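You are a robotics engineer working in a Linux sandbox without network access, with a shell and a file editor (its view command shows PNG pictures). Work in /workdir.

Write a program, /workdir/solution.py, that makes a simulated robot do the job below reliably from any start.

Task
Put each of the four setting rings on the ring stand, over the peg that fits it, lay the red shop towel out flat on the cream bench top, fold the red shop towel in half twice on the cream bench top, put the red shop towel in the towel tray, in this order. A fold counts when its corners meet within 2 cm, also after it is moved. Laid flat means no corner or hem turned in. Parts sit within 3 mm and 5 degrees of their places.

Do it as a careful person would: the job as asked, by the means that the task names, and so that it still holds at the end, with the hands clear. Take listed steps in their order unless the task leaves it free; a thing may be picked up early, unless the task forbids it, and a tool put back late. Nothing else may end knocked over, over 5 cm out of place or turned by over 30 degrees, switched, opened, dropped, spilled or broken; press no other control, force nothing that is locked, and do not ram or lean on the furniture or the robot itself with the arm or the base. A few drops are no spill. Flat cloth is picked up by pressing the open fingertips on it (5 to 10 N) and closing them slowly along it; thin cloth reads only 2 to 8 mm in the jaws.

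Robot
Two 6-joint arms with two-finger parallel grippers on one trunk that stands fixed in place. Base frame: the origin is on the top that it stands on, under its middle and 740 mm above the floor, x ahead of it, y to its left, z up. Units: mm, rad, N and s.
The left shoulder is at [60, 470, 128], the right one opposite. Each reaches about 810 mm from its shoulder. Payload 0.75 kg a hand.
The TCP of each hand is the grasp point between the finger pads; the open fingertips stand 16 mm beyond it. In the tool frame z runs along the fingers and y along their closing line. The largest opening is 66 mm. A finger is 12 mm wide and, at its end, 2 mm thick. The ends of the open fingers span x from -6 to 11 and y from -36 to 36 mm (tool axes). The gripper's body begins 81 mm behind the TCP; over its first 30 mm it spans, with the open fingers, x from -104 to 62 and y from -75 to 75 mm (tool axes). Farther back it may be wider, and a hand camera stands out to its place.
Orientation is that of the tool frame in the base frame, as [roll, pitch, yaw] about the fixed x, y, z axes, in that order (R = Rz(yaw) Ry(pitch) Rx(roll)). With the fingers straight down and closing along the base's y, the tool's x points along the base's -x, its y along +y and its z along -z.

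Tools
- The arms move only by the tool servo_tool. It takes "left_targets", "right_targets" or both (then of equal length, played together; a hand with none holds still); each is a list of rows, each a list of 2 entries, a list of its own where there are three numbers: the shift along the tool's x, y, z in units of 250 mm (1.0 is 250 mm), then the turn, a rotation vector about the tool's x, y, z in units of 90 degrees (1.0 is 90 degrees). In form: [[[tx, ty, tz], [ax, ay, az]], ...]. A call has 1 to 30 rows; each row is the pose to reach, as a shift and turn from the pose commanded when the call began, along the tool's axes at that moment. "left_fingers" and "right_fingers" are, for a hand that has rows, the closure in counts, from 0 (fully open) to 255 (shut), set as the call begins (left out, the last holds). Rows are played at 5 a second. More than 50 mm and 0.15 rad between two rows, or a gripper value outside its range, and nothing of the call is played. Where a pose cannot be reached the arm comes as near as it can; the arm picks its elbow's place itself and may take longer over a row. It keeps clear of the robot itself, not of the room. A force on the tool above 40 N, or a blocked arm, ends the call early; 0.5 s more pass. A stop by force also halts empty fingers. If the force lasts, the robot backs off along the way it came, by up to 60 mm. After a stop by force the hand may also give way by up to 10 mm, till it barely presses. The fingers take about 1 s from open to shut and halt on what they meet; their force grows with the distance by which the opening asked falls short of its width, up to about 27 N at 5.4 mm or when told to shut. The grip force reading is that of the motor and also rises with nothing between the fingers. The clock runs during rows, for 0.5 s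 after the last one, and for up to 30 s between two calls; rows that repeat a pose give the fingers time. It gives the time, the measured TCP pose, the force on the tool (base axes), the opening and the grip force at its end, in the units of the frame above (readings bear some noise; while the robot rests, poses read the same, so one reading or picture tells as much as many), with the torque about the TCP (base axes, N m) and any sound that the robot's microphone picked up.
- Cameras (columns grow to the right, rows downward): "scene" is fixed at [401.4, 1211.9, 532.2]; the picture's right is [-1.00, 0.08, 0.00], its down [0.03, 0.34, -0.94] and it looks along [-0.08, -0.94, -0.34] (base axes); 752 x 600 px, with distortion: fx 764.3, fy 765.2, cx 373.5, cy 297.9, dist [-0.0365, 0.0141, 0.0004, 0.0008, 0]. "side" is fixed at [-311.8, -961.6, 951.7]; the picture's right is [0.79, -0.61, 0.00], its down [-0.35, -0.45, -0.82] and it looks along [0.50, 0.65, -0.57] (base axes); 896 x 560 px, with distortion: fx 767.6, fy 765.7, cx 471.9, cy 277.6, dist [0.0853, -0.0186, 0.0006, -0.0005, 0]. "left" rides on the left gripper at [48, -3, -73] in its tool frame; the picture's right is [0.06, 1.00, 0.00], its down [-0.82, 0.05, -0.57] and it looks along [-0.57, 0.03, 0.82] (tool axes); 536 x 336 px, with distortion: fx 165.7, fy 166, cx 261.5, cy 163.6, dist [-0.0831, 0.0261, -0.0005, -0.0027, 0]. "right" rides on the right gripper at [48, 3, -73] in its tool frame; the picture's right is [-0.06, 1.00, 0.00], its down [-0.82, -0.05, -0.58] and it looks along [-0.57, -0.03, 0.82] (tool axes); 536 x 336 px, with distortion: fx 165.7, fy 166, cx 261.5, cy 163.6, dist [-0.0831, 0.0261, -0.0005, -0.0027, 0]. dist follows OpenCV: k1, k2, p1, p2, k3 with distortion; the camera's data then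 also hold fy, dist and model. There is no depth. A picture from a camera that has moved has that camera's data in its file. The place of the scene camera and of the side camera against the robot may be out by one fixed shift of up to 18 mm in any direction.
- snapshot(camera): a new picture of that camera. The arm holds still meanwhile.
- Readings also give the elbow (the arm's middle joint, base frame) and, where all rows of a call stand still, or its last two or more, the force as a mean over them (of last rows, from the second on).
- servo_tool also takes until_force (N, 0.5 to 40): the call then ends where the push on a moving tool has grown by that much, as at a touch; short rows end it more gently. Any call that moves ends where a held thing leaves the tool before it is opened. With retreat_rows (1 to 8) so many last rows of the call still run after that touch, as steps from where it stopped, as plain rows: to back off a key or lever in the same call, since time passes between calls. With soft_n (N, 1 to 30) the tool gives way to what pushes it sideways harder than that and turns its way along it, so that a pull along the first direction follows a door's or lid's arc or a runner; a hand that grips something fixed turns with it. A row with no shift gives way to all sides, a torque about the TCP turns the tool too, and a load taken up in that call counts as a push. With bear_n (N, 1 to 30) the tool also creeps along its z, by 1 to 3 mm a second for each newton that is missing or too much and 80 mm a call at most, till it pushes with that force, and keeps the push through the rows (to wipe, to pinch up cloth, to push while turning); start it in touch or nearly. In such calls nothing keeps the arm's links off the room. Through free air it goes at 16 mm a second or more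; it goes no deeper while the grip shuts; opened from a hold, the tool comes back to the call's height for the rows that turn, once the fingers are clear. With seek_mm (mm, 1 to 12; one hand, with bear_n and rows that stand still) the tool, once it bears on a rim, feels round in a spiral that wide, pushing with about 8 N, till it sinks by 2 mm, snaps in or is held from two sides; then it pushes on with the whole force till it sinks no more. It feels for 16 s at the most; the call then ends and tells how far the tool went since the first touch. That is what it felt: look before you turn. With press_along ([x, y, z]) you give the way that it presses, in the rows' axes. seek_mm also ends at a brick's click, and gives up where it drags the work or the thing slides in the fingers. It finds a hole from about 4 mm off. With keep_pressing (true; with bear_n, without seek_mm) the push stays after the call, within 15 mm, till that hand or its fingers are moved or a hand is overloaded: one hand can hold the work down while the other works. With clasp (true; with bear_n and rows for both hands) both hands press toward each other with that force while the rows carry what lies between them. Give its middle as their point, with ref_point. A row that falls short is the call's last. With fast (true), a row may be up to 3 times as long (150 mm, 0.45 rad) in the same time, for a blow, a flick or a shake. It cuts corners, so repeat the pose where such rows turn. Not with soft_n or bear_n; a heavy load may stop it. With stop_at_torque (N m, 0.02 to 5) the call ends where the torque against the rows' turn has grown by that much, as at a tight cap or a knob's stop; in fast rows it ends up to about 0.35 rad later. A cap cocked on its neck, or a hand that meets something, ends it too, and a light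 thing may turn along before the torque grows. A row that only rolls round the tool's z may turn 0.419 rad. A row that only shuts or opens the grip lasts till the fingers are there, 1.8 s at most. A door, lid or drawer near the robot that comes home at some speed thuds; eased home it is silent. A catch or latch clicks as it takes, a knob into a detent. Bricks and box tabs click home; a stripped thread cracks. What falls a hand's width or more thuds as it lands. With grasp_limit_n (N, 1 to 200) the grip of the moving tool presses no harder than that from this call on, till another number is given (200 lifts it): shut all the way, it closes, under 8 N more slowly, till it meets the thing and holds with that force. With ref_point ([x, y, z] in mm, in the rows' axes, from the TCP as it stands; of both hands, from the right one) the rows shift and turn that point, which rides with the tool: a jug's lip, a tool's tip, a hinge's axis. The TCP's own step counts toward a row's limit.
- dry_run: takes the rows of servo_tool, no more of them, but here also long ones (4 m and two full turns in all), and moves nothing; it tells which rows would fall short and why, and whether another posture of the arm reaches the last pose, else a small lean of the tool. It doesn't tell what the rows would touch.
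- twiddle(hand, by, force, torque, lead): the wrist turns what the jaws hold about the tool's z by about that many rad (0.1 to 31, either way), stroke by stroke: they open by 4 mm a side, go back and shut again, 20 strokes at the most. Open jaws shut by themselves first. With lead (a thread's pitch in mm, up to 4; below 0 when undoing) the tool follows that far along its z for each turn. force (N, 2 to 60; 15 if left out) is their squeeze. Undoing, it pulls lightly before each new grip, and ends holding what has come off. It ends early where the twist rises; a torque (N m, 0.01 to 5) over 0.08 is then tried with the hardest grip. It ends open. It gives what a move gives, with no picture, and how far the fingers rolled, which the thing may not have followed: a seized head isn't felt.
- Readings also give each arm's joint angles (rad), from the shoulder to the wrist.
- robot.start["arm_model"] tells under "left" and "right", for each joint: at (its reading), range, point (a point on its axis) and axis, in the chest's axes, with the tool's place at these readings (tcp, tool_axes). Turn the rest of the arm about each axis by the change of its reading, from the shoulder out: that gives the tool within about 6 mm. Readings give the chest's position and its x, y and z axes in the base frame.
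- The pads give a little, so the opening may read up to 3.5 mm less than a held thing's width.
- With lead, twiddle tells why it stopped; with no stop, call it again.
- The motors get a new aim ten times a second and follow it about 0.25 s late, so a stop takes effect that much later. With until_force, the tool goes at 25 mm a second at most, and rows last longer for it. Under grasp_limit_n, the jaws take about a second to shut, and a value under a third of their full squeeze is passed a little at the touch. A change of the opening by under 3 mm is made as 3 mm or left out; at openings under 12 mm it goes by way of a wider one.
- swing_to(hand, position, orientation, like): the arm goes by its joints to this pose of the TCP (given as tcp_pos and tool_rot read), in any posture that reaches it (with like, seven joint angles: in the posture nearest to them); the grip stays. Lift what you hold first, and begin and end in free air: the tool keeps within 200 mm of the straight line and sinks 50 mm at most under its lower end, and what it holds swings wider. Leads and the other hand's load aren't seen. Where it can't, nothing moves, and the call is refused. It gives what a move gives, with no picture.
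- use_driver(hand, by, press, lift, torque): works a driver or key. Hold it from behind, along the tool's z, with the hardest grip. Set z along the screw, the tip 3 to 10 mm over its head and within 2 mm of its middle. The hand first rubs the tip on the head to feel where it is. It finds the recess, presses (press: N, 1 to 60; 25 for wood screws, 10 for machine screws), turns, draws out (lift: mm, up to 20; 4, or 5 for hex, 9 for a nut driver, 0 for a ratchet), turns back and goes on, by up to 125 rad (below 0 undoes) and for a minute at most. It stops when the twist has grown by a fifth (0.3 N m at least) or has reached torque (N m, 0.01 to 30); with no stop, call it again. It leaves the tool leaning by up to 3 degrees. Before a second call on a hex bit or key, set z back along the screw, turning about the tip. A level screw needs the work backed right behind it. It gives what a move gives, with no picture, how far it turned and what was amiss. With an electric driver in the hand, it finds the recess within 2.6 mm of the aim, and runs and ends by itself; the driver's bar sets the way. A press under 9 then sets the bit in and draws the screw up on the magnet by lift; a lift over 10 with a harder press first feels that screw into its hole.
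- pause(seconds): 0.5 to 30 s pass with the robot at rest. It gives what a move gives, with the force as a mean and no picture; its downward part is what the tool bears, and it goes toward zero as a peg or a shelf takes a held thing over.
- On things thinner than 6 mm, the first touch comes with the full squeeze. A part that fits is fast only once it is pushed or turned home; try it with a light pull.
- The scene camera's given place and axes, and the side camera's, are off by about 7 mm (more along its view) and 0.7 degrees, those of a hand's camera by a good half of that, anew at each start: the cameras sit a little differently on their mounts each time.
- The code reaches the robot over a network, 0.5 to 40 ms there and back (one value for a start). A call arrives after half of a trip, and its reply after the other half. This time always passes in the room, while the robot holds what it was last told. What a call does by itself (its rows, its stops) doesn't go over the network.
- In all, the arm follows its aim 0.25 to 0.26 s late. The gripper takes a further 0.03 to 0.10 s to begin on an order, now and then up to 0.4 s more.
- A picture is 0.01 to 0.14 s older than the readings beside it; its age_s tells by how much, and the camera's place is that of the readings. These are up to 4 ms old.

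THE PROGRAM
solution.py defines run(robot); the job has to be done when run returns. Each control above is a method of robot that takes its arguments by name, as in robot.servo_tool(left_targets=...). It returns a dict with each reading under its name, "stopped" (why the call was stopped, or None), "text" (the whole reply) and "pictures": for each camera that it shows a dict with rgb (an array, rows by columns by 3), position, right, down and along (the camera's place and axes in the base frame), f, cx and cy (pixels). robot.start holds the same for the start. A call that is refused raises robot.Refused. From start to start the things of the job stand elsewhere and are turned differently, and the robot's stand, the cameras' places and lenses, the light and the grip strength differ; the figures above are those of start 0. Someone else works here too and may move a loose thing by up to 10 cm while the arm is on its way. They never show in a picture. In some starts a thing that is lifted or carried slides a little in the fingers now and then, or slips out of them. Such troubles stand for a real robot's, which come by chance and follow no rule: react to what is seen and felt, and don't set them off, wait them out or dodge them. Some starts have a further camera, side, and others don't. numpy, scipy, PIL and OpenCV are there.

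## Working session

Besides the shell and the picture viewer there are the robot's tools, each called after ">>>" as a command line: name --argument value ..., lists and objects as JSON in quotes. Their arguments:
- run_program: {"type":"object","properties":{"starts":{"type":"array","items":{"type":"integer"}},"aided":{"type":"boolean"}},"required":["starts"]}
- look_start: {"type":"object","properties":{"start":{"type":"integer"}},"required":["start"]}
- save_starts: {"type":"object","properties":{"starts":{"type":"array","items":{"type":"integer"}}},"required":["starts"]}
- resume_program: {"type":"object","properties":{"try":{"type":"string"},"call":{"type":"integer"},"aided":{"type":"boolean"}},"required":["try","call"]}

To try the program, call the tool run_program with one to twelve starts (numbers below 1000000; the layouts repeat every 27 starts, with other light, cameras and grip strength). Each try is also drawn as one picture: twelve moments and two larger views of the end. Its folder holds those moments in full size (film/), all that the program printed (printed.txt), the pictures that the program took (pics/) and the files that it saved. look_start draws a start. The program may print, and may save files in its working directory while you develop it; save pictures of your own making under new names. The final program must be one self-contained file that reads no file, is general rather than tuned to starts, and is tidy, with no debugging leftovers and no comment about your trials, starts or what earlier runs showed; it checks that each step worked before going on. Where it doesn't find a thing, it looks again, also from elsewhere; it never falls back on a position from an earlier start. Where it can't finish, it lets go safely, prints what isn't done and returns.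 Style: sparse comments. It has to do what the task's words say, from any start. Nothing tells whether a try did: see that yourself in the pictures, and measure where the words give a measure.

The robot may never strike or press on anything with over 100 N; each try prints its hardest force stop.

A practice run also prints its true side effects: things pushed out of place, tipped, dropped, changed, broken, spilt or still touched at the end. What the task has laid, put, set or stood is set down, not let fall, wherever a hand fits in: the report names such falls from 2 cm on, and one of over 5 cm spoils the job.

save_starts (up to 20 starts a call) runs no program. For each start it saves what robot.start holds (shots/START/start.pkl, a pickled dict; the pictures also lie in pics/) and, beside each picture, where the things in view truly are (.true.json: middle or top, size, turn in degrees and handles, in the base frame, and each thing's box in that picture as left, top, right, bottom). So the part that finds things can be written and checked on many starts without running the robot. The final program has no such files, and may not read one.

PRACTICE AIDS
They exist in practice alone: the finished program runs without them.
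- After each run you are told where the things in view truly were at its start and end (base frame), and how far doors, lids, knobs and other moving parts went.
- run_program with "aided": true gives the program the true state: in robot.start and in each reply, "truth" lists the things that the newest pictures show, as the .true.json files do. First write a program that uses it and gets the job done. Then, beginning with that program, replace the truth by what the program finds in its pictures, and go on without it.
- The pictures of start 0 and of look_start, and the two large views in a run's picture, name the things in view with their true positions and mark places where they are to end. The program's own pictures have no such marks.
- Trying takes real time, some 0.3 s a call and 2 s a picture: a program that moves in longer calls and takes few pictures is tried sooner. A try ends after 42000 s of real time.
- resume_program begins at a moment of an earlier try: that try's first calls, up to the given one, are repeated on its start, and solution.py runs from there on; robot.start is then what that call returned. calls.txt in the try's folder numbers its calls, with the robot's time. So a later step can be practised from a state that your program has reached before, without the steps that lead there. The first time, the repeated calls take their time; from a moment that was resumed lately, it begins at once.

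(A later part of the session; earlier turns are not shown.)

View /tmp/m.png

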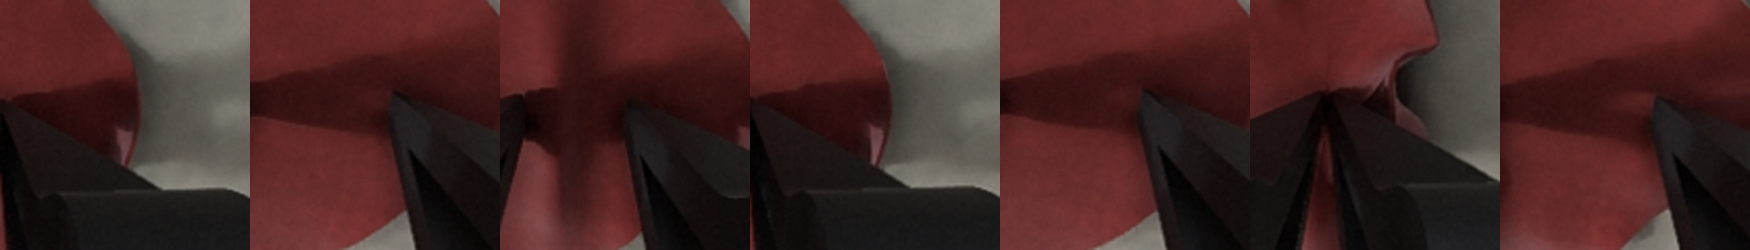

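```bash
cd /workdir && ls && wc -l src/*.py && cat src/f_towel.py
```

```text
dev
pics
runs
shots
solution.py
src
src_bak068
src_bak071
src_bak115
src_bak128
src_bak138
src_bak146
start0
   539 src/a_core.py
   116 src/b_calib.py
   317 src/c_scene.py
   345 src/d_rings.py
   159 src/e_shape.py
   591 src/f_towel.py
    45 src/g_job.py
  2112 total
# ---------------------------------------------------------------- the towel

AHEAD, LEFT = np.eye(2)
SIGN = {"left": 1.0, "right": -1.0}
OTHER = {"left": "right", "right": "left"}
FACING = {h: -SIGN[h] * np.pi / 2 for h in HANDS}
EAR = 48.0
FAR = 520.0
PATIENCE = 9000.0


class Towel:
    """Spreads the towel by its corners, then folds it by lifting each fold line and laying it down."""

    def __init__(self, rig, world):
        self.rig, self.world, self.arms = rig, world, rig.arms
        self.held, self.folds, self.stowed = set(), None, False

    @property
    def place(self):
        """The middle of the working area, beside the tray."""
        return np.array([280.0, max(35.0, self.world.tray[1] + 321.5)])

    @property
    def tray_hand(self):
        return min(HANDS, key=lambda h: self.arms[h].span(self.world.tray))

    # ---- looking

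    def look(self, centre, hands=HANDS, back=215.0, height=225.0, z=2.0, within=np.inf):
        """The outline from beside and above; again from elsewhere if the fingers hide some of it."""
        views, x = [], centre[0]
        for _ in range(3):
            goals = {}
            for h in hands:
                point = np.array([np.clip(x, 150, 480), np.clip(centre[1] + SIGN[h] * back, -600, 600)])
                heading = FACING[h] if SIGN[h] * point[1] < 330 else self.arms[h].outward(centre)
                goals[h] = reaching(self.arms[h], at(point, height), attitude(heading, -0.45))
            self.rig.travel(goals, floor=CLEAR, widths={h: OPEN for h in hands})
            views += [self.rig.look(h) for h in hands]
            shape = Shape(views, self.world, z)
            hidden = shape.hidden[shape.hidden[:, 0] < within, 0]
            if len(hidden) < 3:
                break
            x += 0.6 * (hidden[np.abs(hidden - x).argmax()] - x)
        return shape

    def look_closely(self, shape):
        """The outline again, with each corner seen from right above."""
        views = list(shape.views)
        for x in (-1, 1):
            spots = {h: shape.extreme(unit([x, SIGN[h]])) + [8 * x, 22 * SIGN[h]] for h in HANDS}
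            self.rig.move({h: reaching(self.arms[h], at(p, 115), attitude(FACING[h], -0.1)) for h, p in spots.items()}, 42)
            views += [self.rig.look(h) for h in HANDS]
        shape = Shape(views, self.world)  #DBG
        dbg_blunt(shape)  #DBG
        return shape  #DBG
        return Shape(views, self.world)

    def search(self):
        self.park(HANDS)
        try:
            return Shape(survey(self.rig), self.world, 10.0)
        except Lost:
            return Shape(survey(self.rig, rise=-40), self.world, 10.0)

    def find(self, centre, **view):
        """Look where the towel should be, or else everywhere."""
        try:
            shape = self.look(centre, **view)
            return shape if len(shape.hidden) < 40 else self.search()
        except Lost:
            return self.search()

    def park(self, hands):
        self.rig.travel({h: self.arms[h].rest for h in hands}, floor=CLEAR, rest=0)

    # ---- taking hold and letting go

    def room(self, T, width):
        return self.world.gap(carry(T, hand_points(width)), ["towel"]).min()

    def can_pinch(self, hand, T, width, other=None):
        return (self.arms[hand].reaches(T, 588) and self.room(T, width) > 7
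                and (other is None or hand_gap(T, other) > 15))

    def single_pinch(self, hand, point, heading, width, turns=(0.0,)):
        """The most upright pose at that point with both fingertips level, and its cost."""
        arm, other = self.arms[hand], self.arms[OTHER[hand]].true if self.held else None
        options = [(2 * abs(lean) + abs(turn) + 0.15 * abs(wrap(heading + turn + flip - arm.outward(point))),
                    heading + turn + flip, lean)
                   for turn in turns for flip in (0, np.pi) for lean in (0, 0.12, -0.12, 0.25, -0.25, 0.4, 0.55, 0.7)]
        for cost, turned, lean in sorted(options):
            T = tip_pose(at(point, 0), attitude(turned, lean))
            if self.can_pinch(hand, T, width, other):
                return cost, T
        return np.inf, None

    def pair_pinch(self, a, b, width, first=None):
        """Poses for both hands at two points, closing across the line between them; `first` stands upright at a."""
        options = []
        for points in [{h: a, OTHER[h]: b} for h in HANDS if first in (None, h)]:
            line = unit(points["right"] - points["left"])
            if line[1] > 0.45:
                continue
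            choices = {}
            for h in HANDS:
                poses = [((5 if h == first else 1) * (abs(lean) + 3 * lean ** 2) + 0.2 * flip / np.pi,
                          tip_pose(at(points[h], 0), attitude(bearing(SIGN[h] * line) + flip, lean)))
                         for flip in (0, np.pi) for lean in (0, 0.1, -0.1, 0.2, -0.2, 0.3, -0.3, 0.4, -0.4, 0.5, 0.6)]
                choices[h] = [(cost + 0.01 * max(self.arms[h].stretch(T) - 570, 0), T)
                              for cost, T in poses if self.can_pinch(h, T, width)]
            options += [(c + d, A, B) for c, A in choices["left"] for d, B in choices["right"]]
        for _, A, B in sorted(options, key=lambda option: option[0]):
            if hand_gap(A, B) > 18:
                return {"left": A, "right": B}
        return None

    def aside(self, hand, T):
        """The same attitude, higher and on that arm's own side."""
        return self.rig.raised(self.arms[hand], shifted(T, at(SIGN[hand] * 90 * LEFT, 0)), 110)

    def bear(self, widths, force, rows, slides=None, **options):
        """Push down while the fingers go to these widths and the hands slide that far."""
        down = unit(np.sum([-self.arms[h].true[2, :3] for h in widths], 0))
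        paths = {h: [arm.joints(shifted(arm.tool(arm.command), at((k + 1) / rows * slides[h], 0) if slides else 0))
                     for k in range(rows)] for h, arm in self.arms.items() if h in widths}
        self.rig.send(paths, widths, bear_n=force, press_along=down.tolist(), **options)

    def hover(self, poses, width, high, force=5.0):
        rig, opening = self.rig, dict(zip(poses, np.broadcast_to(width, len(poses))))
        above = {h: rig.raised(self.arms[h], T, T[2, 3] + high + 40) for h, T in poses.items()}
        if len(poses) == 2:
            rig.travel({h: self.aside(h, T) for h, T in poses.items()}, floor=110, widths=opening, rest=0)
            rig.move({h: [rig.raised(self.arms[h], T, 75), T] for h, T in above.items()}, rest=0)
        else:
            rig.travel(above, floor=CLEAR, widths=opening, rest=0)
        # a soft arm creeps outward as it presses
        rig.move({h: shifted(T, at((1 - 0.3 * force) * way(self.arms[h].outward(T[:3, 3])), high + 1))
                  for h, T in poses.items()}, step=6, rest=2)
        dbg_pinch('hover', rig, poses)  #DBG

    def gather(self, poses, width, force, high=3.0, least=1.5, most=OPEN):
        """Press the open fingertips on the cloth and shut them along it."""
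        rig, opening = self.rig, dict(zip(poses, np.broadcast_to(width, len(poses))))
        self.hover(poses, width, high, force)
        self.held |= set(poses)
        self.bear(opening, force, 8)
        dbg_pinch('pressed', rig, poses)  #DBG
        self.bear({h: 0 for h in poses}, force, 2)
        dbg_pinch('shut', rig, poses)  #DBG
        if not all(least <= self.arms[h].width <= most for h in poses):
            self.bear(opening, force, 4)
            self.withdraw(poses)
            raise Missed("the fingers didn't catch the towel")
        for h in poses:
            rig.get_in_step(h, shifted(poses[h], 14 * UP))

    def withdraw(self, hands):
        self.held -= set(hands)
        rig, goals = self.rig, {}
        for h in hands:
            T = self.arms[h].true
            clear = shifted(T, 45 * unit(UP - T[:3, 2]))
            goals[h] = [rig.raised(self.arms[h], T, clear[2, 3]) if not self.arms[h].reaches(clear) else clear]
        rig.move(goals, step=10, rest=0)
        if len(goals) == 2:
            rig.move({h: self.aside(h, g[0]) for h, g in goals.items()}, rest=0)

    def release(self, hands, width=24.0):
        self.rig.grip({h: width for h in hands}, rows=3)
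        self.withdraw(hands)

    def lowest(self, hand, xy, R):
        """How far down the fingertips can go there."""
        return next((z for z in (14.0, 35.0) if self.room(reaching(self.arms[hand], at(xy, z), R), 40) > 12), 58.0)

    def last_held(self, shape):
        return np.mean([self.arms[h].true[:2, 3] for h in self.held], 0) if self.held else shape.centre

    def let_go(self):
        """After trouble: lower what is still held and open both hands."""
        hands, goals = sorted(self.held), {}
        for h in hands:
            arm, point = self.arms[h], tip_of(self.arms[h].true)
            R = attitude(bearing(-arm.true[:2, 0]))
            goals[h] = reaching(arm, at(point, min(point[2], self.lowest(h, point, R))), R)
        for step in (lambda: self.rig.move(goals, step=20), lambda: self.release(hands, 40)) if hands else ():
            try:
                step()
            except Trouble as trouble:
                dbg('TROUBLE in let_go', trouble)  #DBG
                self.rig.pause()
        self.held = set()

    def sweep(self, origins, attitudes, direction, path, step=20.0):
        """Carry the hands in step through distances along a direction and heights."""
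        path = list(path)
        self.rig.move({h: [reaching(self.arms[h], at(p + s * direction, z), attitudes[h]) for s, z in path]
                       for h, p in origins.items()}, step=step)

    def abreast(self, x, apart):
        return {h: np.array([x, self.place[1] + SIGN[h] * apart / 2]) for h in HANDS}

    def lift_route(self, hand, goals, height, R, turn=0.0):
        """Up and over to the goals, the hands keeping their distance; this one turns so far and ends in attitude R."""
        arm = self.arms[hand]
        first = np.mean([tip_of(self.arms[h].true)[:2] for h in goals], 0)
        last, start = np.mean(list(goals.values()), 0), tip_of(arm.true)
        spoke, unturned = start[:2] - first, pose(0, rot_z(-turn) @ R)
        swing = wrap(bearing(goals[hand] - last) - bearing(spoke))
        return [reaching(arm, at(first + t * (last - first) + rot_z(t * swing)[:2, :2] @ spoke, max(start[2], z * height)),
                         rot_z(t * turn) @ blend(arm.true, unturned, t)[:3, :3])
                for t, z in ((0.02, 0.25), (0.15, 0.55), (0.3, 0.75), (0.45, 0.87), (0.6, 0.94), (0.8, 0.98), (1, 1))]

    def hoist(self, origins, direction, path, turn):
        """Lift to the start of a path, turning the hands as nearly by `turn` as the rest of it allows."""
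        starts = {h: p + path[0][0] * direction for h, p in origins.items()}
        choices = {h: [] for h in starts}
        for h, off, lean in itertools.product(starts, np.arange(-21, 22) * 0.3, (0.0, 0.3, 0.55)):
            arm = self.arms[h]
            if abs(turn + off) > 4.8:
                continue
            R = attitude(bearing(-arm.true[:2, 0]) + turn + off, lean, FACING[h])
            route = self.lift_route(h, starts, path[0][1], R, turn + off)
            route += [reaching(arm, at(origins[h] + s * direction, max(z, 58)), R) for s, z in path[1:]]
            if arm.can_follow([arm.true] + route[1:]) and min(self.room(T, 10) for T in route[1:]) > 8:
                twist = abs(off) if len(starts) == 2 else abs(wrap(off)) + 0.05 * abs(turn + off)
                choices[h].append((twist + lean, R, route))
        for choice in sorted(itertools.product(*choices.values()), key=lambda c: sum(hand[0] for hand in c))[:400]:
            costs, attitudes, routes = zip(*choice)
            if len(routes) == 1 or min(map(hand_gap, *routes)) > 12:
                dbg('  hoist', turn, np.array(costs))  #DBG
                self.rig.move({h: route[:1 - len(path)] for h, route in zip(starts, routes)}, step=25)
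                return dict(zip(starts, attitudes))
        raise Trouble("no room to lift the towel")

    def between(self):
        return tip_of(self.arms["left"].true) - tip_of(self.arms["right"].true)

    def hoist_abreast(self, x, direction, path):
        """Lift with both hands, the line between them along y; gives their attitudes and their distance."""
        apart, turn = norm(self.between()), wrap(np.pi / 2 - bearing(self.between()))
        return self.hoist(self.abreast(x, apart), direction, path, turn), apart

    def fling(self, ends, attitudes, direction, path, low=None):
        """Land the towel with a swing, as a hem that comes straight down tucks under; then draw it out."""
        self.rig.pause(1.0)
        self.rig.follow({h: [self.arms[h].joints(reaching(self.arms[h], at(p + s * direction, z), attitudes[h]))
                             for s, z in path[1:]] for h, p in ends.items()}, fast=True)
        dbg('  flung', len(path), [tip_of(self.arms[h].true).round() for h in ends], STATE['t'] - STATE['t0'])  #DBG
        dbg_snap('flung')  #DBG
        low = low or max(self.lowest(h, ends[h], attitudes[h]) for h in ends)
        self.sweep(ends, attitudes, direction, [(-20, max(low, 36)), (0, low)], 25)

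    def stretch(self):
        """Draw the hands apart until the towel is taut between them."""
        for _ in range(8):
            before = norm(self.between())
            if before > 300:
                break
            self.rig.move({h: shifted(arm.true, at(12 * SIGN[h] * LEFT, 0)) for h, arm in self.arms.items()}, step=6)
            dbg('  stretch', '-', before, norm(self.between()), [a.force for a in self.arms.values()])  #DBG
            if norm(self.between()) - before < 19.5:
                break
        return norm(self.between()) - 4

    def smooth_off(self, width, direction):
        """Open on the bench, which flattens the pinch, and draw the slack out from behind it."""
        opening = {h: width + 2 for h in HANDS}
        self.bear({h: 0 for h in HANDS}, 5, 5)
        self.bear(opening, 5, 5)
        self.bear(opening, 4, 6, {h: 26 * direction + 5 * SIGN[h] * LEFT for h in HANDS})
        self.withdraw(HANDS)

    # ---- spreading

    def tip_grips(self, hand, shape, tip, attempt, toward=None):
        """Ways to pinch the hem beside a tip; after two misses, with one finger on the bench."""
        for turn, (extra, ear) in itertools.product((1, -1), enumerate((EAR, EAR + 22, EAR + 52))):
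            width = 44 + 10 * (attempt % 2)
            depth, spot, out = shape.beside(tip, turn, ear + width / 2 - 22, width)
            if attempt < 2:
                cost, T = self.single_pinch(hand, spot, bearing(out), width, (0.0, 0.25, -0.25))
< truncated lines 307-334 >
...80))

    def draw_out(self, hand):
        """Raise a trailed towel that has buckled and lay it down at its full length."""
        end, path = {hand: self.abreast(FAR, 90.0)[hand]}, [(-300, 330), (-170, 230), (-20, 50), (0, 20)]
        self.sweep(end, self.hoist(end, AHEAD, path, 0.0), AHEAD, path[1:], 35)

    def unfurl(self, shape, attempt):
        """Hang the towel by two opposite corners and lay it down again, its hems trailing."""
        holder, out = self.take_outermost(shape, attempt)
        self.trail(holder, out)
        free = OTHER[holder]
        for attempt in range(4):
            shape = self.look(self.place + [60, 0], [free], 190, within=FAR - 130)
            if not attempt and shape.extreme(-AHEAD)[0] > FAR - 235:
                dbg('OP redraw')  #DBG
                self.park([free])
                self.draw_out(holder)
                shape = self.look(self.place + [60, 0], [free], 190, within=FAR - 130)
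            try:
                self.take(self.tip_grips(free, shape, shape.extreme(-AHEAD), attempt, self.arms[holder].true[:2, 3]))
                break
            except Missed:
                if attempt == 3:
                    raise
        attitudes, _ = self.hoist_abreast(470.0, AHEAD, swing(230) + [(0, 0)])
        apart = self.stretch()
        dbg_snap('hang2')  #DBG
        self.fling(self.abreast(470.0, apart), attitudes, AHEAD, swing(230))
        self.release(HANDS, 40)

    def hem_grips(self, shape, suspect, width, inset, ear):
        """Poses near both ends of what looks most like a hem, and its way out."""
        def merit(hem):
            return min(hem.length, SIDE) - 3 * hem.bow - 40 * max(hem.out @ suspect, 0) + 20 * abs(hem.out[0])

        for hem in sorted(shape.straights(), key=merit, reverse=True):
            spots = np.array([hem.point(s, inset) for s in np.linspace(ear, hem.length - ear, 80)])
            spots = spots[shape.depth(spots - width / 2 * hem.out) > 12]
            poses = self.pair_pinch(spots[0], spots[-1], width) if len(spots) > 50 else None
            dbg('  hem', hem.start, 'length', hem.length, 'bow', hem.bow, 'out', hem.out, merit(hem), poses is not None)  #DBG
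            if poses is not None:
                return poses, hem.out
        return None, None

    def lay_by_hem(self, poses, out, width, inset):
        """Lift the towel by one hem and draw it out toward `out`, turned along x; gives the way it went."""
        self.gather(poses, width, 8)
        direction = AHEAD * np.sign(across(out) @ self.between()[:2])
        end, path = 512.0 if direction[0] > 0 else 155.0, swing(SIDE - inset - 15)
        attitudes, apart = self.hoist_abreast(end, direction, path + [(0, 0)])
        dbg_snap('hang3')  #DBG
        self.fling(self.abreast(end, apart), attitudes, direction, path, 9)
        self.smooth_off(width, direction)
        return direction

    def fingertip(self, hand, start, slide, heading, width=0.0):
        """A pose at `start` from which the hand can slide that far."""
        end = max(start, start + slide, key=lambda p: norm(p - self.place))
        T = self.single_pinch(hand, end, heading, width, (0.0, 0.4, -0.4, 0.8, -0.8))[1]
        if T is None:
            raise Trouble("a corner of the towel is out of reach")
        return shifted(T, at(start - end, 0))

    def square(self, shape):
        """Slide two opposite corners to where they belong."""
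        middle = shape.corners.mean(0)
        centre, outs = np.clip(middle, self.place - [25, 12], self.place + [110, 25]), np.sign(shape.corners - middle)
        slides = centre + (SIDE / 2 + 2) * outs - shape.corners
        spots = shape.corners - 24 * unit(shape.corners - middle)
        k = np.sum((slides * outs).reshape(2, 2, 2), (0, 2)).argmax()
        ends = dict(zip(HANDS, sorted((k, k + 2), key=lambda j: -outs[j, 1])))
        dbg('OP square', slides[list(ends.values())].round().tolist())  #DBG
        self.hover({h: self.fingertip(h, spots[j], slides[j], self.arms[h].outward(spots[j])) for h, j in ends.items()}, 0, 4)
        shut, rows = dict.fromkeys(HANDS, 0), int(norm(slides[[k, k + 2]]).max() / 7) + 3
        self.bear(shut, 5, 6)
        self.bear(shut, 5, rows, {h: slides[j] + 4 * unit(slides[j]) for h, j in ends.items()})
        return centre

    def tidy(self, shape):
        """Square an open towel up; gives its outline and whether it now lies flat."""
        for step in range(4):
            shape = self.look_closely(shape)
            blunt, skewed = shape.blunt().max(), abs(shape.skew()) > 4.5 or abs(shape.side(AHEAD).out[1]) > 0.045
            flat = blunt < SHARP and shape.is_folded(0)
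            if flat and not skewed or step == 3 or blunt > SHARP + 1.5 or shape.area < 0.93:
                return shape, flat
            try:
                centre = self.square(shape)
            except Trouble as trouble:
                dbg('TROUBLE', trouble)  #DBG
                self.rig.pause()
                return self.find(shape.centre), False
            dbg_keep(self, 'tidy')  #DBG
            shape = self.find(centre)

    def spread(self, shape):
        """Gives the towel's outline once it lies flat."""
        suspect, laid, misses, stalls, best = np.zeros(2), False, 0, 0, 0.0
        laid = STATE.get('laid')  #DBG
        while self.rig.time < PATIENCE:
            dbg('spread', 0, 'area', shape.area, shape.measure())  #DBG
            if shape.area > (0.94 if laid else 0.98) and abs(shape.side(AHEAD).out[1]) < 0.35 and not misses:
                shape, flat = self.tidy(shape)
                if flat:
                    return shape
                if laid and shape.blunt().max() > SHARP:
                    suspect = 2 * unit(shape.corners[shape.blunt().argmax()] - shape.centre)
            stalls, best = (0, shape.area) if shape.area > best + 0.04 else (stalls + 1, best)
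            width = 38 + 6 * min(misses, 2)
            inset = width / 2 + 4
            poses, out = None, None
            if shape.area > 0.45 and stalls < (9 if shape.area > 0.75 else 1):
                poses, out = self.hem_grips(shape, suspect, width, inset, 20 + 7 * (misses % 3))
            try:
                if np.mean(self.over_tray(shape.inside) > 0) > 0.2:
                    self.fetch(shape)
                    centre, best = self.place + [140, 0], 0.0
                elif poses is not None:
                    # what has curled under does so again, unless the towel is turned over
                    over = laid and shape.area > 0.8
                    dbg('OP ' + ('flip' if over else 'plain'))  #DBG
                    suspect = self.lay_by_hem(poses, -out if over else out, width, inset)
                    centre, laid = self.place + [60 + 75 * suspect[0], 0], not over
                else:
                    self.unfurl(shape, misses)
                    suspect, laid, centre, best = AHEAD, False, self.place + [100, 0], 0.0
                misses = 0
            except Trouble as trouble:
                dbg('TROUBLE', trouble)  #DBG
                misses += isinstance(trouble, Missed)
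                stalls -= isinstance(trouble, Missed) and misses < 3
                centre = self.last_held(shape)
                self.let_go()
            dbg_keep(self, 'spread')  #DBG
            shape = self.inspect(centre, 0)
        raise Trouble("the towel doesn't lie flat")

    # ---- folding

    def pinch_fold(self, ends, width, force, high, least, first=None):
        poses = self.pair_pinch(*ends, np.max(width), first)
        if poses is None:
            raise Trouble("the fold line is out of reach")
        self.gather(poses, width, force, high, least, 7.2)
        return poses

    def grip_deeper(self, hand, poses):
        """Raise a ridge and take it again lower down, so that the inner layer is held too."""
        self.rig.move({h: shifted(T, 24 * UP) for h, T in poses.items()}, step=10)
        dbg_stack('raised', self)  #DBG
        self.rig.grip({hand: 30}, rows=2)
        self.rig.move({hand: shifted(poses[hand], 10 * UP)}, step=8)
        self.rig.grip({hand: 0}, rows=2)
        dbg_stack('again', self)  #DBG
        [self.rig.look(h) for h in HANDS]  #DBG
        if min(arm.width for arm in self.arms.values()) < 1.5:
            raise Missed("the fingers didn't catch the fold")

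    def land_fold(self, ends, attitudes, direction, higher=None):
        """Swing a hanging fold out behind and lay it down, the fingers pointing along it."""
        def routes(path):
            return {h: [reaching(arm, at(ends[h] + s * direction, z + 14 * (h == higher and z > 30)),
                                 rot(0.45 * min(1, -s / 140) * at(across(direction), 0)) @ attitudes[h])
                        for s, z in path] for h, arm in self.arms.items()}

        self.rig.move(routes(DRAPE[:1]), step=18)
        self.rig.pause(0.7)
        dbg_snap('hang5')  #DBG
        if higher: dbg_stack('carried', self)  #DBG
        self.rig.follow({h: list(map(self.arms[h].joints, route)) for h, route in routes(DRAPE[1:-2]).items()}, fast=True)
        self.rig.move(routes(DRAPE[-2:]), step=18)
        self.release(HANDS)

    def first_fold(self, shape, misses):
        self.pinch_fold([shape.side(d * LEFT).middle(16) - 2 * AHEAD for d in (1, -1)], 44 + 2 * misses, 8 + misses, 3, 1.0)
        attitudes, apart = self.hoist_abreast(358.0, AHEAD, DRAPE)
        self.land_fold(self.abreast(358.0, apart), attitudes, AHEAD)
        return self.place + 10 * AHEAD

    def second_fold(self, shape, misses):
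        hand, other, edge, crease = self.tray_hand, OTHER[self.tray_hand], shape.side(-AHEAD), shape.side(AHEAD)
        direction = unit(edge.point(edge.length - 25, 0) - edge.point(25, 0))
        inward, near = across(direction), edge.middle(21) - direction
        far = near + inward * ((crease.middle(10) - near) @ inward)
        widths = np.array([46 if h == hand else 48 for h in HANDS])
        dbg_stack('before', self, direction)  #DBG
        poses = self.pinch_fold((near, far), widths + misses, 8 + misses, 4, 1.5, hand)
        self.grip_deeper(hand, poses)
        starts, attitudes = {hand: near, other: far + 5 * inward}, {h: T[:3, :3] for h, T in poses.items()}
        self.rig.move({h: [reaching(self.arms[h], at(p, z + 14 * (h == other)), attitudes[h]) for z in (40, 100, 165)]
                       for h, p in starts.items()}, step=18)
        travel = ((self.place - near) @ direction + 30) * direction
        self.land_fold({h: p + travel for h, p in starts.items()}, attitudes, direction, other)
        dbg_stack('released', self)  #DBG
        return shape.centre + travel - 75 * direction

    # ---- the tray

    def check_tray(self):
        rig, world, hand = self.rig, self.world, self.tray_hand
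        rig.make_room(hand)
        rig.travel({hand: look_pose(self.arms[hand], at(world.tray, 0), 230)}, floor=CLEAR, widths={hand: OPEN})
        place, agree, share = fit_outline([rig.look(hand)], tray_outline, world.tray, (5, 5, 0.1), (14, 7, 3))
        dbg('tray', place - world.tray, agree, share)  #DBG
        if agree > 15 and share > 0.4:
            world.tray = place
        elif "tray" in look_around(rig, world):
            raise Lost("can't find the towel tray")

    def over_tray(self, xy):
        """How far inside the tray's rim."""
        return -box_gap(at(xy, 0), self.world.tray, TRAY_HALF, 1e3)

    def stow(self, shape, misses):
        """Take the folded towel by its last crease and draw it over the rim into the tray."""
        self.check_tray()
        hand, tray, crease, width = self.tray_hand, self.world.tray, shape.side(-LEFT), 28 + 5 * misses
        T = self.single_pinch(hand, crease.middle(3 + 4 * misses), bearing(crease.along), width)[1]
        if T is None:
            raise Trouble("the folded towel is out of reach")
        # a narrow bite with the outer finger on the bench doesn't pull the top layer back
        first = tip_of(T)[:2]
        self.gather({hand: tip_pose(at(first, 0), rot((0.25, 0.1, 0, 0)[misses] * at(crease.along, 0)) @ T[:3, :3])}, width, 7, 6)
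        dbg_snap('pinched')  #DBG
        direction = max(way(tray[2] + np.arange(4) * np.pi / 2), key=lambda d: d @ crease.out)
        R = rot_z(bearing(direction) - bearing(crease.out)) @ attitude(bearing(-T[:2, 0]))
        rim = tray[:2] - (TRAY_HALF[0] + 25) * direction
        self.rig.move({hand: [reaching(self.arms[hand], at(first + t * (rim - first), z), blend(T, pose(0, R), t)[:3, :3])
                              for t, z in ((0.2, 45), (0.6, 68), (1, 75))]}, step=14)
        self.sweep({hand: tray[:2]}, {hand: R}, direction, [(-20, 75), (30, 50), (76, 20)], 14)
        self.release([hand])
        dbg_stack('stowed', self)  #DBG
        return tray[:2]

    def fetch(self, shape):
        """Take the towel off the tray again."""
        hand, inside = self.tray_hand, self.over_tray(shape.inside)
        best = np.minimum(shape.depth(shape.inside[::9]), np.abs(inside[::9]) - 20).argmax()
        spot = shape.inside[::9][best]
        heading = self.arms[hand].outward(spot)
        self.park([OTHER[hand]])
        self.gather({hand: reaching(self.arms[hand], at(spot, 4), attitude(heading))}, 50, 9, 14)
        self.trail(hand, AHEAD)
        self.release([hand], 40)

    # ---- step by step

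    def inspect(self, centre, folds):
        if self.over_tray(centre) > -30:
            self.park([OTHER[self.tray_hand]])
            return self.find(centre, hands=[self.tray_hand], back=-45, z=9)
        return self.find(centre, back=195, height=170, z=5) if folds >= 2 else self.find(centre)

    def finish(self):
        """After each step the outline tells whether to go on, to try again or to begin anew."""
        shape, misses = self.search(), 0
        while self.rig.time < PATIENCE + 500:
            if self.folds is None:
                shape, self.folds, misses = self.spread(shape), 0, 0
                dbg_stage(self, 'flat', shape)  #DBG
            try:
                centre = (self.first_fold, self.second_fold, self.stow)[self.folds](shape, misses)
                aim, misses = self.folds + 1, misses + 1
            except Trouble as trouble:
                dbg('TROUBLE', trouble)  #DBG
                centre = self.last_held(shape)
                aim, misses = self.folds, misses + 1
                self.let_go()
            shape = self.inspect(centre, aim)
            dbg_stage(self, 'step%d' % aim, shape)  #DBG
            inside = self.over_tray(shape.rim)
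            if self.folds == 2 and shape.is_folded(2) and inside.min() > 0:
                self.stowed = True
                return
            if self.folds < 2 and aim > self.folds and shape.is_folded(aim):
                self.folds, misses = aim, 0
            elif misses > 3 or inside.max() > 0 or not shape.is_folded(self.folds):
                self.folds = None
        raise Trouble("the towel doesn't stay neatly folded")
```

```bash
cd /workdir && cat src/e_shape.py src/g_job.py
```

```text
# ---------------------------------------------------------------- the towel's outline

SIDE = 308.0
WHOLE, HALF = (294, 323), (142, 169)
SHARP = 7.0


class Shape:
    """The towel as seen from above, with the four-cornered figure that fits it best."""

    def __init__(self, views, world, z=2.0):
        grid = Grid(world.low, world.high, 1.5)
        points, total, weights = grid.points(z), 0.0, 1e-12
        for view in views:
            tone = view.sample(view.unhidden(0.5), points, np.nan)
            weight = np.isfinite(tone[..., 0]) * (view.eye[2] / norm(points - view.eye)) ** 10 / view.eye[2] ** 2
            total, weights = total + np.nan_to_num(tone) * weight[..., None], weights + weight
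        mask = largest(grow(grow(is_red(total / weights[..., None]), 2), -2))
        if mask.sum() * grid.cell ** 2 < 4000:
            raise Lost("can't see the towel")
        rim = max(cv2.findContours(mask.astype(np.uint8), cv2.RETR_EXTERNAL, cv2.CHAIN_APPROX_NONE)[0], key=len)
        self.rim = grid.place(rim[:, 0, ::-1])
        self.views, self.grid, self.mask = views, grid, grid.polygon(self.rim)
        self.hidden = self.rim[grid.value(grow(weights < 1e-11, 3), self.rim) > 0.5]
        self.inside = grid.xy[self.mask]
        self.centre, self.area = self.inside.mean(0), len(self.inside) * (grid.cell / SIDE) ** 2
        turn = rectangle_of(grid, self.mask)[0][2]
        self.corners = np.array([self.extreme(way(turn + (k + 0.5) * np.pi / 2)) for k in range(4)])
        self.sides = [Side(self.rim, self.corners[k - 1], self.corners[k]) for k in range(4)]
        dbg_shape(self, total / weights[..., None])  #DBG

    def extreme(self, direction):
        reach = self.rim @ direction
        return self.rim[reach > reach.max() - 1.2].mean(0) + 2 * direction

    def side(self, direction):
        return max(self.sides, key=lambda side: side.out @ direction)

    def straights(self):
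        """Fairly straight stretches of the outline that are no longer than a hem."""
        bends = np.vstack([cv2.approxPolyDP(self.rim.astype(np.float32), 5, True)[:, 0], self.corners])
        sides = [Side(self.rim, a, b) for a, b in itertools.permutations(bends, 2) if 205 < norm(a - b) < SIDE + 20]
        return [side for side in sides if side.bow < 22 and np.ptp(side.s[np.abs(side.t) < 22]) < SIDE + 30]

    def depth(self, xy):
        inner = cv2.distanceTransform(self.mask.astype(np.uint8), cv2.DIST_L2, 5) * self.grid.cell
        return self.grid.value(inner, xy)

    def beside(self, tip, turn, ear, width):
        """A spot just inside the outline, `ear` from a tip going one way round, and the way out there."""
        rim = np.roll(self.rim, -norm(self.rim - tip).argmin(), 0)[::turn]
        first, last = [np.argmax(norm(rim - tip) > ear + d * width / 2) for d in (-1, 1)]
        ends, out = rim[[first, last]], across(unit(rim[last] - rim[first]))
        spots = [(self.depth(ends - inset * d).min(), ends.mean(0) - inset * d, d)
                 for d in (out, -out) for inset in (6, 10, 14)]
        return max(spots, key=lambda spot: spot[0])

    def box(self):
        """Where the lines of the four sides meet."""
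        lines = [side.line() for side in self.sides]
        return np.array([np.linalg.lstsq([a[:2], b[:2]], [a[2], b[2]], rcond=None)[0]
                         for a, b in zip(lines, lines[1:] + lines[:1])])

    def measure(self):
        """The lengths of the sides, the most that a corner lacks and the most that a side strays."""
        box = self.box()
        lacks = max(norm(self.rim - corner).min() for corner in box)
        strays = max(Side(self.rim, box[k - 1], box[k]).bow for k in range(4))
        return norm(box - np.roll(box, 1, 0)), lacks, strays

    def blunt(self, depth=28.0):
        """About how much is missing from the tip of each corner."""
        depths = [(corner - self.inside) @ unit(corner - self.centre) for corner in self.corners]
        return np.array([np.sqrt(np.sum(d < d.min() + depth)) * self.grid.cell - depth for d in depths])

    def skew(self):
        """How far two opposite sides are shifted against each other."""
        first, second = norm(self.corners[:2] - self.corners[2:])
        return (first - second) / np.sqrt(2)

    def is_folded(self, folds):
        """Whether this is the neat outline of the towel folded so many times."""
        lengths, lacks, strays = self.measure()
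        low, high = np.transpose([HALF] * 2 * folds + [WHOLE] * (4 - 2 * folds))
        return np.all((np.sort(lengths) > low) & (np.sort(lengths) < high)) and max(lacks, strays) < (11, 12.5, 12.5)[folds]


class Side:
    """A stretch of the outline between two corners, counterclockwise."""

    def __init__(self, rim, start, end):
        self.start, self.length, self.along = start, norm(end - start), unit(end - start)
        self.out = -across(self.along)
        self.s, self.t = (rim - start) @ self.along, (rim - start) @ self.out
        self.bow = max(abs(self.offset(s)) for s in np.linspace(0.04, 0.96, 24) * self.length)

    def offset(self, s):
        near = np.abs(self.s - s) < 2
        return self.t[near].max() if near.any() else -SIDE

    def line(self):
        """Outward normal and offset of the line along the middle of this stretch."""
        s = np.linspace(0.15, 0.85, 20) * self.length
        slope, offset = np.polyfit(s, [self.offset(k) for k in s], 1)
        normal = unit(self.out - slope * self.along)
        return np.r_[normal, normal @ (self.start + offset * self.out)]

    def point(self, s, inset):
        t = np.median([self.offset(s + d) for d in (-14, -7, 0, 7, 14)])
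        return self.start + s * self.along + (t - inset) * self.out

    def middle(self, inset):
        """Halfway between the neighbouring sides."""
        s = self.s[(self.t < -10) & (self.t > -45)]
        ends = [part for part in (s[s < self.length / 4], s[s > self.length * 3 / 4]) if len(part)]
        return self.point(np.mean([np.median(e) for e in ends]) if len(ends) == 2 else self.length / 2, inset)


# middle and half size of the parts of a hand, in its tool frame
HAND_BOXES = np.array([[0, 0, -7, 9, 40, 23], [0, 0, -55, 20, 60, 26], [0, 0, -96, 35, 75, 15],
                       [-62, 0, -115, 63, 25, 35], [32, 0, -90, 32, 20, 25], [0, 0, -185, 42, 42, 75]], float)
HAND_CLOUD = np.vstack([box[:3] + box[3:] * list(itertools.product((-1, 0, 1), repeat=3)) for box in HAND_BOXES])


def hand_gap(A, B):
    """Room between two hands."""
    clouds = np.vstack([carry(invert(A) @ B, HAND_CLOUD), carry(invert(B) @ A, HAND_CLOUD)])
    return solid_gap(np.abs(clouds[:, None] - HAND_BOXES[:, :3]) - HAND_BOXES[:, 3:]).min()


def tip_pose(point, R):
    return pose(np.asarray(point, float) - TIP * R[:, 2], R)


def tip_of(T):
    return carry(T, [0, 0, TIP])


def reaching(arm, point, R):
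    """The fingertips at a point, leaning out from the shoulder as far as reach demands."""
    axis = at(across(way(arm.outward(point))), 0)
    for lean in np.arange(0, 1.5, 0.02):
        T = tip_pose(point, rot(-lean * axis) @ R)
        if arm.stretch(T) < 580:
            break
    return T


# distances and heights that swing a hanging fold out and bring it down with its lower end dragging
DRAPE = [(-190, 160), (-260, 160), (-160, 115), (-90, 80), (-45, 55), (-12, 30), (0, 14)]


def swing(length):
    """Distances and heights, one a row, that swing so long a cloth out behind and bring it down aslant."""
    top = length + 45
    out = [(s, top) for s in (-55, -120, -220, -320)[int(length < 300):]]
    return out + [(-215, top - 0.28 * length), (-190, top - 0.28 * length - min(125, 0.5 * length))]




# ---------------------------------------------------------------- the job

def get_bearings(rig, world):
    for rise in (0, -40, 30):
        views = survey(rig, rise)
        if calibrate(rig.arms, views):
            missing = world.read(views)
            dbg('missing', missing)  #DBG
            if not {"bench", "tray", "stand"} & set(missing):
                return
    raise Trouble("can't make out the bench, the ring stand and the towel tray")


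def left_undone(world, towel):
    steps = [("the %s ring on its peg" % name, i in world.seated) for i, name in enumerate(RINGS)]
    steps += [("the towel laid flat", towel.folds is not None), ("the towel folded twice", towel.folds == 2),
              ("the towel in the tray", towel.stowed)]
    return [step for step, done in steps if not done]


def run(robot):
    robot = dbg_begin(robot)  #DBG
    rig = Rig(robot)
    world = World(rig.arms)
    rings, towel = Rings(rig, world), Towel(rig, world)

    def work():
        get_bearings(rig, world)
        rings.seat_all()
        dbg_keep(towel, 'rings', rings)  #DBG
        rings.move_aside(at(towel.place - [10, 0], 0), np.array([280, 235]))
        dbg_keep(towel, 'aside', rings)  #DBG
        towel.finish()

    for step in (work, rings.free_hand, towel.let_go, rings.put_back, lambda: towel.park(HANDS)):
        try:
            step()
        except Trouble as trouble:
            dbg('FAILED', trouble)  #DBG
            print("Stopped:", trouble)
    undone = left_undone(world, towel)
    dbg_end(world, rings, undone)  #DBG
    print("Not done: " + ", ".join(undone) if undone else "Done.")
```

```bash
cd /workdir && sed -n 300,340p src/f_towel.py; cat dev/x_s1.py; cat dev/x_w4.py; cat dev/go.sh; ls dev
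```

```text
        return hand, out

    def take_outermost(self, shape, attempt):
        tips = [shape.extreme(direction) for direction in compass(12)]
        return self.take((cost - 0.04 * norm(tip - shape.centre), *grip)
                         for tip in tips for h in HANDS for cost, *grip in self.tip_grips(h, shape, tip, attempt))

    def trail(self, hand, out):
        """Let the towel hang from one hand and draw it out along the bench, so that a corner comes last."""
        end = {hand: self.abreast(FAR, 90.0)[hand]}
        attitudes = self.hoist(end, AHEAD, swing(380) + [(0, 0)], -bearing(out))
        dbg_snap('hang1')  #DBG
        self.fling(end, attitudes, AHEAD, swing(380))

    def draw_out(self, hand):
        """Raise a trailed towel that has buckled and lay it down at its full length."""
        end, path = {hand: self.abreast(FAR, 90.0)[hand]}, [(-300, 330), (-170, 230), (-20, 50), (0, 20)]
        self.sweep(end, self.hoist(end, AHEAD, path, 0.0), AHEAD, path[1:], 35)

    def unfurl(self, shape, attempt):
        """Hang the towel by two opposite corners and lay it down again, its hems trailing."""
        holder, out = self.take_outermost(shape, attempt)
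        self.trail(holder, out)
        free = OTHER[holder]
        for attempt in range(4):
            shape = self.look(self.place + [60, 0], [free], 190, within=FAR - 130)
            if not attempt and shape.extreme(-AHEAD)[0] > FAR - 235:
                dbg('OP redraw')  #DBG
                self.park([free])
                self.draw_out(holder)
                shape = self.look(self.place + [60, 0], [free], 190, within=FAR - 130)
            try:
                self.take(self.tip_grips(free, shape, shape.extreme(-AHEAD), attempt, self.arms[holder].true[:2, 3]))
                break
            except Missed:
                if attempt == 3:
                    raise
        attitudes, _ = self.hoist_abreast(470.0, AHEAD, swing(230) + [(0, 0)])
        apart = self.stretch()
        dbg_snap('hang2')  #DBG
        self.fling(self.abreast(470.0, apart), attitudes, AHEAD, swing(230))
def stroke(T,corner,out,tilt=0.05,inset=35,force=5,hold=0,more=0,pics=1,W=66,then=()):
    hand='left' if out[1]>0 else 'right'; spot=corner-inset*out; arm=T.arms[hand]
    P=T.single_pinch(hand,spot+35*out,bearing(across(out)),OPEN,(0.0,0.2,-0.2))[1]
    P=tip_pose(at(spot,0),rot(-tilt*at(across(out),0))@P[:3,:3])
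    T.park([OTHER[hand]]); T.hover({hand:P},0,4); T.bear({hand:0},force,6)
    see=lambda: (dbg_pinch('stroke',T.rig,{hand:P}), dbg('   slope',arm.true[2,1]*np.sign(arm.true[:2,1]@out)*100), pics and dbg_hand('n',hand,at(corner,5),60,3))
    see()
    T.bear({hand:W},force,7,{hand:(W/2+3)*out},**(dict(keep_pressing=True) if hold else {})); see()
    if hold: T.rig.pause(hold); see()
    for w,sl in then: T.bear({hand:w},force,4,{hand:sl*out}); see()
    if more: T.bear({hand:OPEN},force,4,{hand:more*out}); see()
    T.withdraw([hand])
def run0(robot):
    v=NEXT(); T=load(robot,v.pop('ck')); k=v['k']
    s=report(T,corners()[:,:2].mean(0),'before')
    for op in v['ops']:
        b,out=geometry(s,k); corner=s.corners[norm(s.corners-b).argmin()]; corner=b+out*((corner-b)@out)
        if isinstance(op,dict): stroke(T,corner,out,**op); s=report(T,s.centre,'stroked')
        elif op=='z': zoom(T,corner,out,'z',(1.2,))
        elif op=='s': T.square(s); s=report(T,s.centre,'squared')
_inspect=Towel.inspect; _finish=Towel.finish
def peek(T,s,h):
    p=s.extreme(unit([-1,1])); arm=T.arms[h]; n=0
    for point,z,hd,lean in ((s.centre+[0,25*SIGN[h]],75,FACING[h] if h=='left' else arm.outward(p),-0.25),(p+[-10,10],35,-0.8,-0.1),(p+[-22,22],22 if h=='left' else 45,-0.8,0.55)):
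        G=tip_pose(at(point,z),attitude(hd,lean))
        if arm.reaches(G,595) and T.room(G,66)>6:
            T.rig.travel({h:G},floor=70); v=T.rig.look(h); dbg('PEEK',n,h,p.round())
        n+=1
    T.withdraw([h])
def _spy(s,c,f):
    if STATE['t']>LIMIT and not f: raise Trouble('time')
    r=_inspect(s,c,f)
    if 0:
        try: peek(s,r,'left')
        except Trouble as e: dbg('peek',e)
    return r
def _again(s):
    while 1:
        _finish(s); dbg('FINISHED')
        if STATE['t']>LIMIT-150: return
        s.folds=None
Towel.inspect=_spy; Towel.finish=_again; LIMIT=900
def run0(robot):
    T=quick(robot)
    try: T.finish(); dbg('END done')
    except Trouble as e: dbg('FAILED',e)
#!/bin/bash
cd /workdir/dev; cat xlib.py $1 > /tmp/x.py; python3 build.py /tmp/x.py; cd /tmp; python3 -c "import sys; sys.path.insert(0,'/workdir'); import solution"
__pycache__
after.py
apex.py
apex1.py
bad.py
batch.py
build.py
chain.py
chain2.py
cz.py
dbg.py
dec.py
ed.py
edges.py
f1.py
f1b.py
f2.py
face.py
fake.py
first.py
fit.py
fit2.py
fr.py
go.sh
hem.py
inner.py
k1.py
land.py
last.sh
lay.py
layouts.py
lays.py
lib.py
mont.py
off.py
peeks.py
pinches.py
play.py
play2.py
q.py
r.sh
raw.py
res.sh
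rot2.py
see.sh
seq.py
sfm.py
shear.py
sol.py
stk.py
stk2.py
t1.py
t10.py
t11.py
t12.py
t13.py
t2.py
t3.py
t4.py
t5.py
t6.py
t7.py
t8.py
t9.py
trace.py
trans.py
trans2.py
unf.py
unf2.py
vis.py
x_c1.py
x_c10.py
x_c11.py
x_c12.py
x_c2.py
x_c3.py
x_c4.py
x_c5.py
x_c6.py
x_c7.py
x_c8.py
x_c9.py
x_cal.py
x_e1.py
x_e10.py
x_e2.py
x_e3.py
x_e4.py
x_e5.py
x_e6.py
x_e7.py
x_e8.py
x_e9.py
x_f1.py
x_f2.py
x_f3.py
x_f4.py
x_f5.py
x_f6.py
x_full.py
x_g1.py
x_g2.py
x_g3.py
x_g4.py
x_g5.py
x_k1.py
x_k2.py
x_k3.py
x_k4.py
x_l1.py
x_m1.py
x_q.py
x_r1.py
x_r2.py
x_s1.py
x_set.py
x_t1.py
x_tmp.py
x_w1.py
x_w2.py
x_w3.py
x_w4.py
xlib.py
xlib_old.py
zoom.py
```

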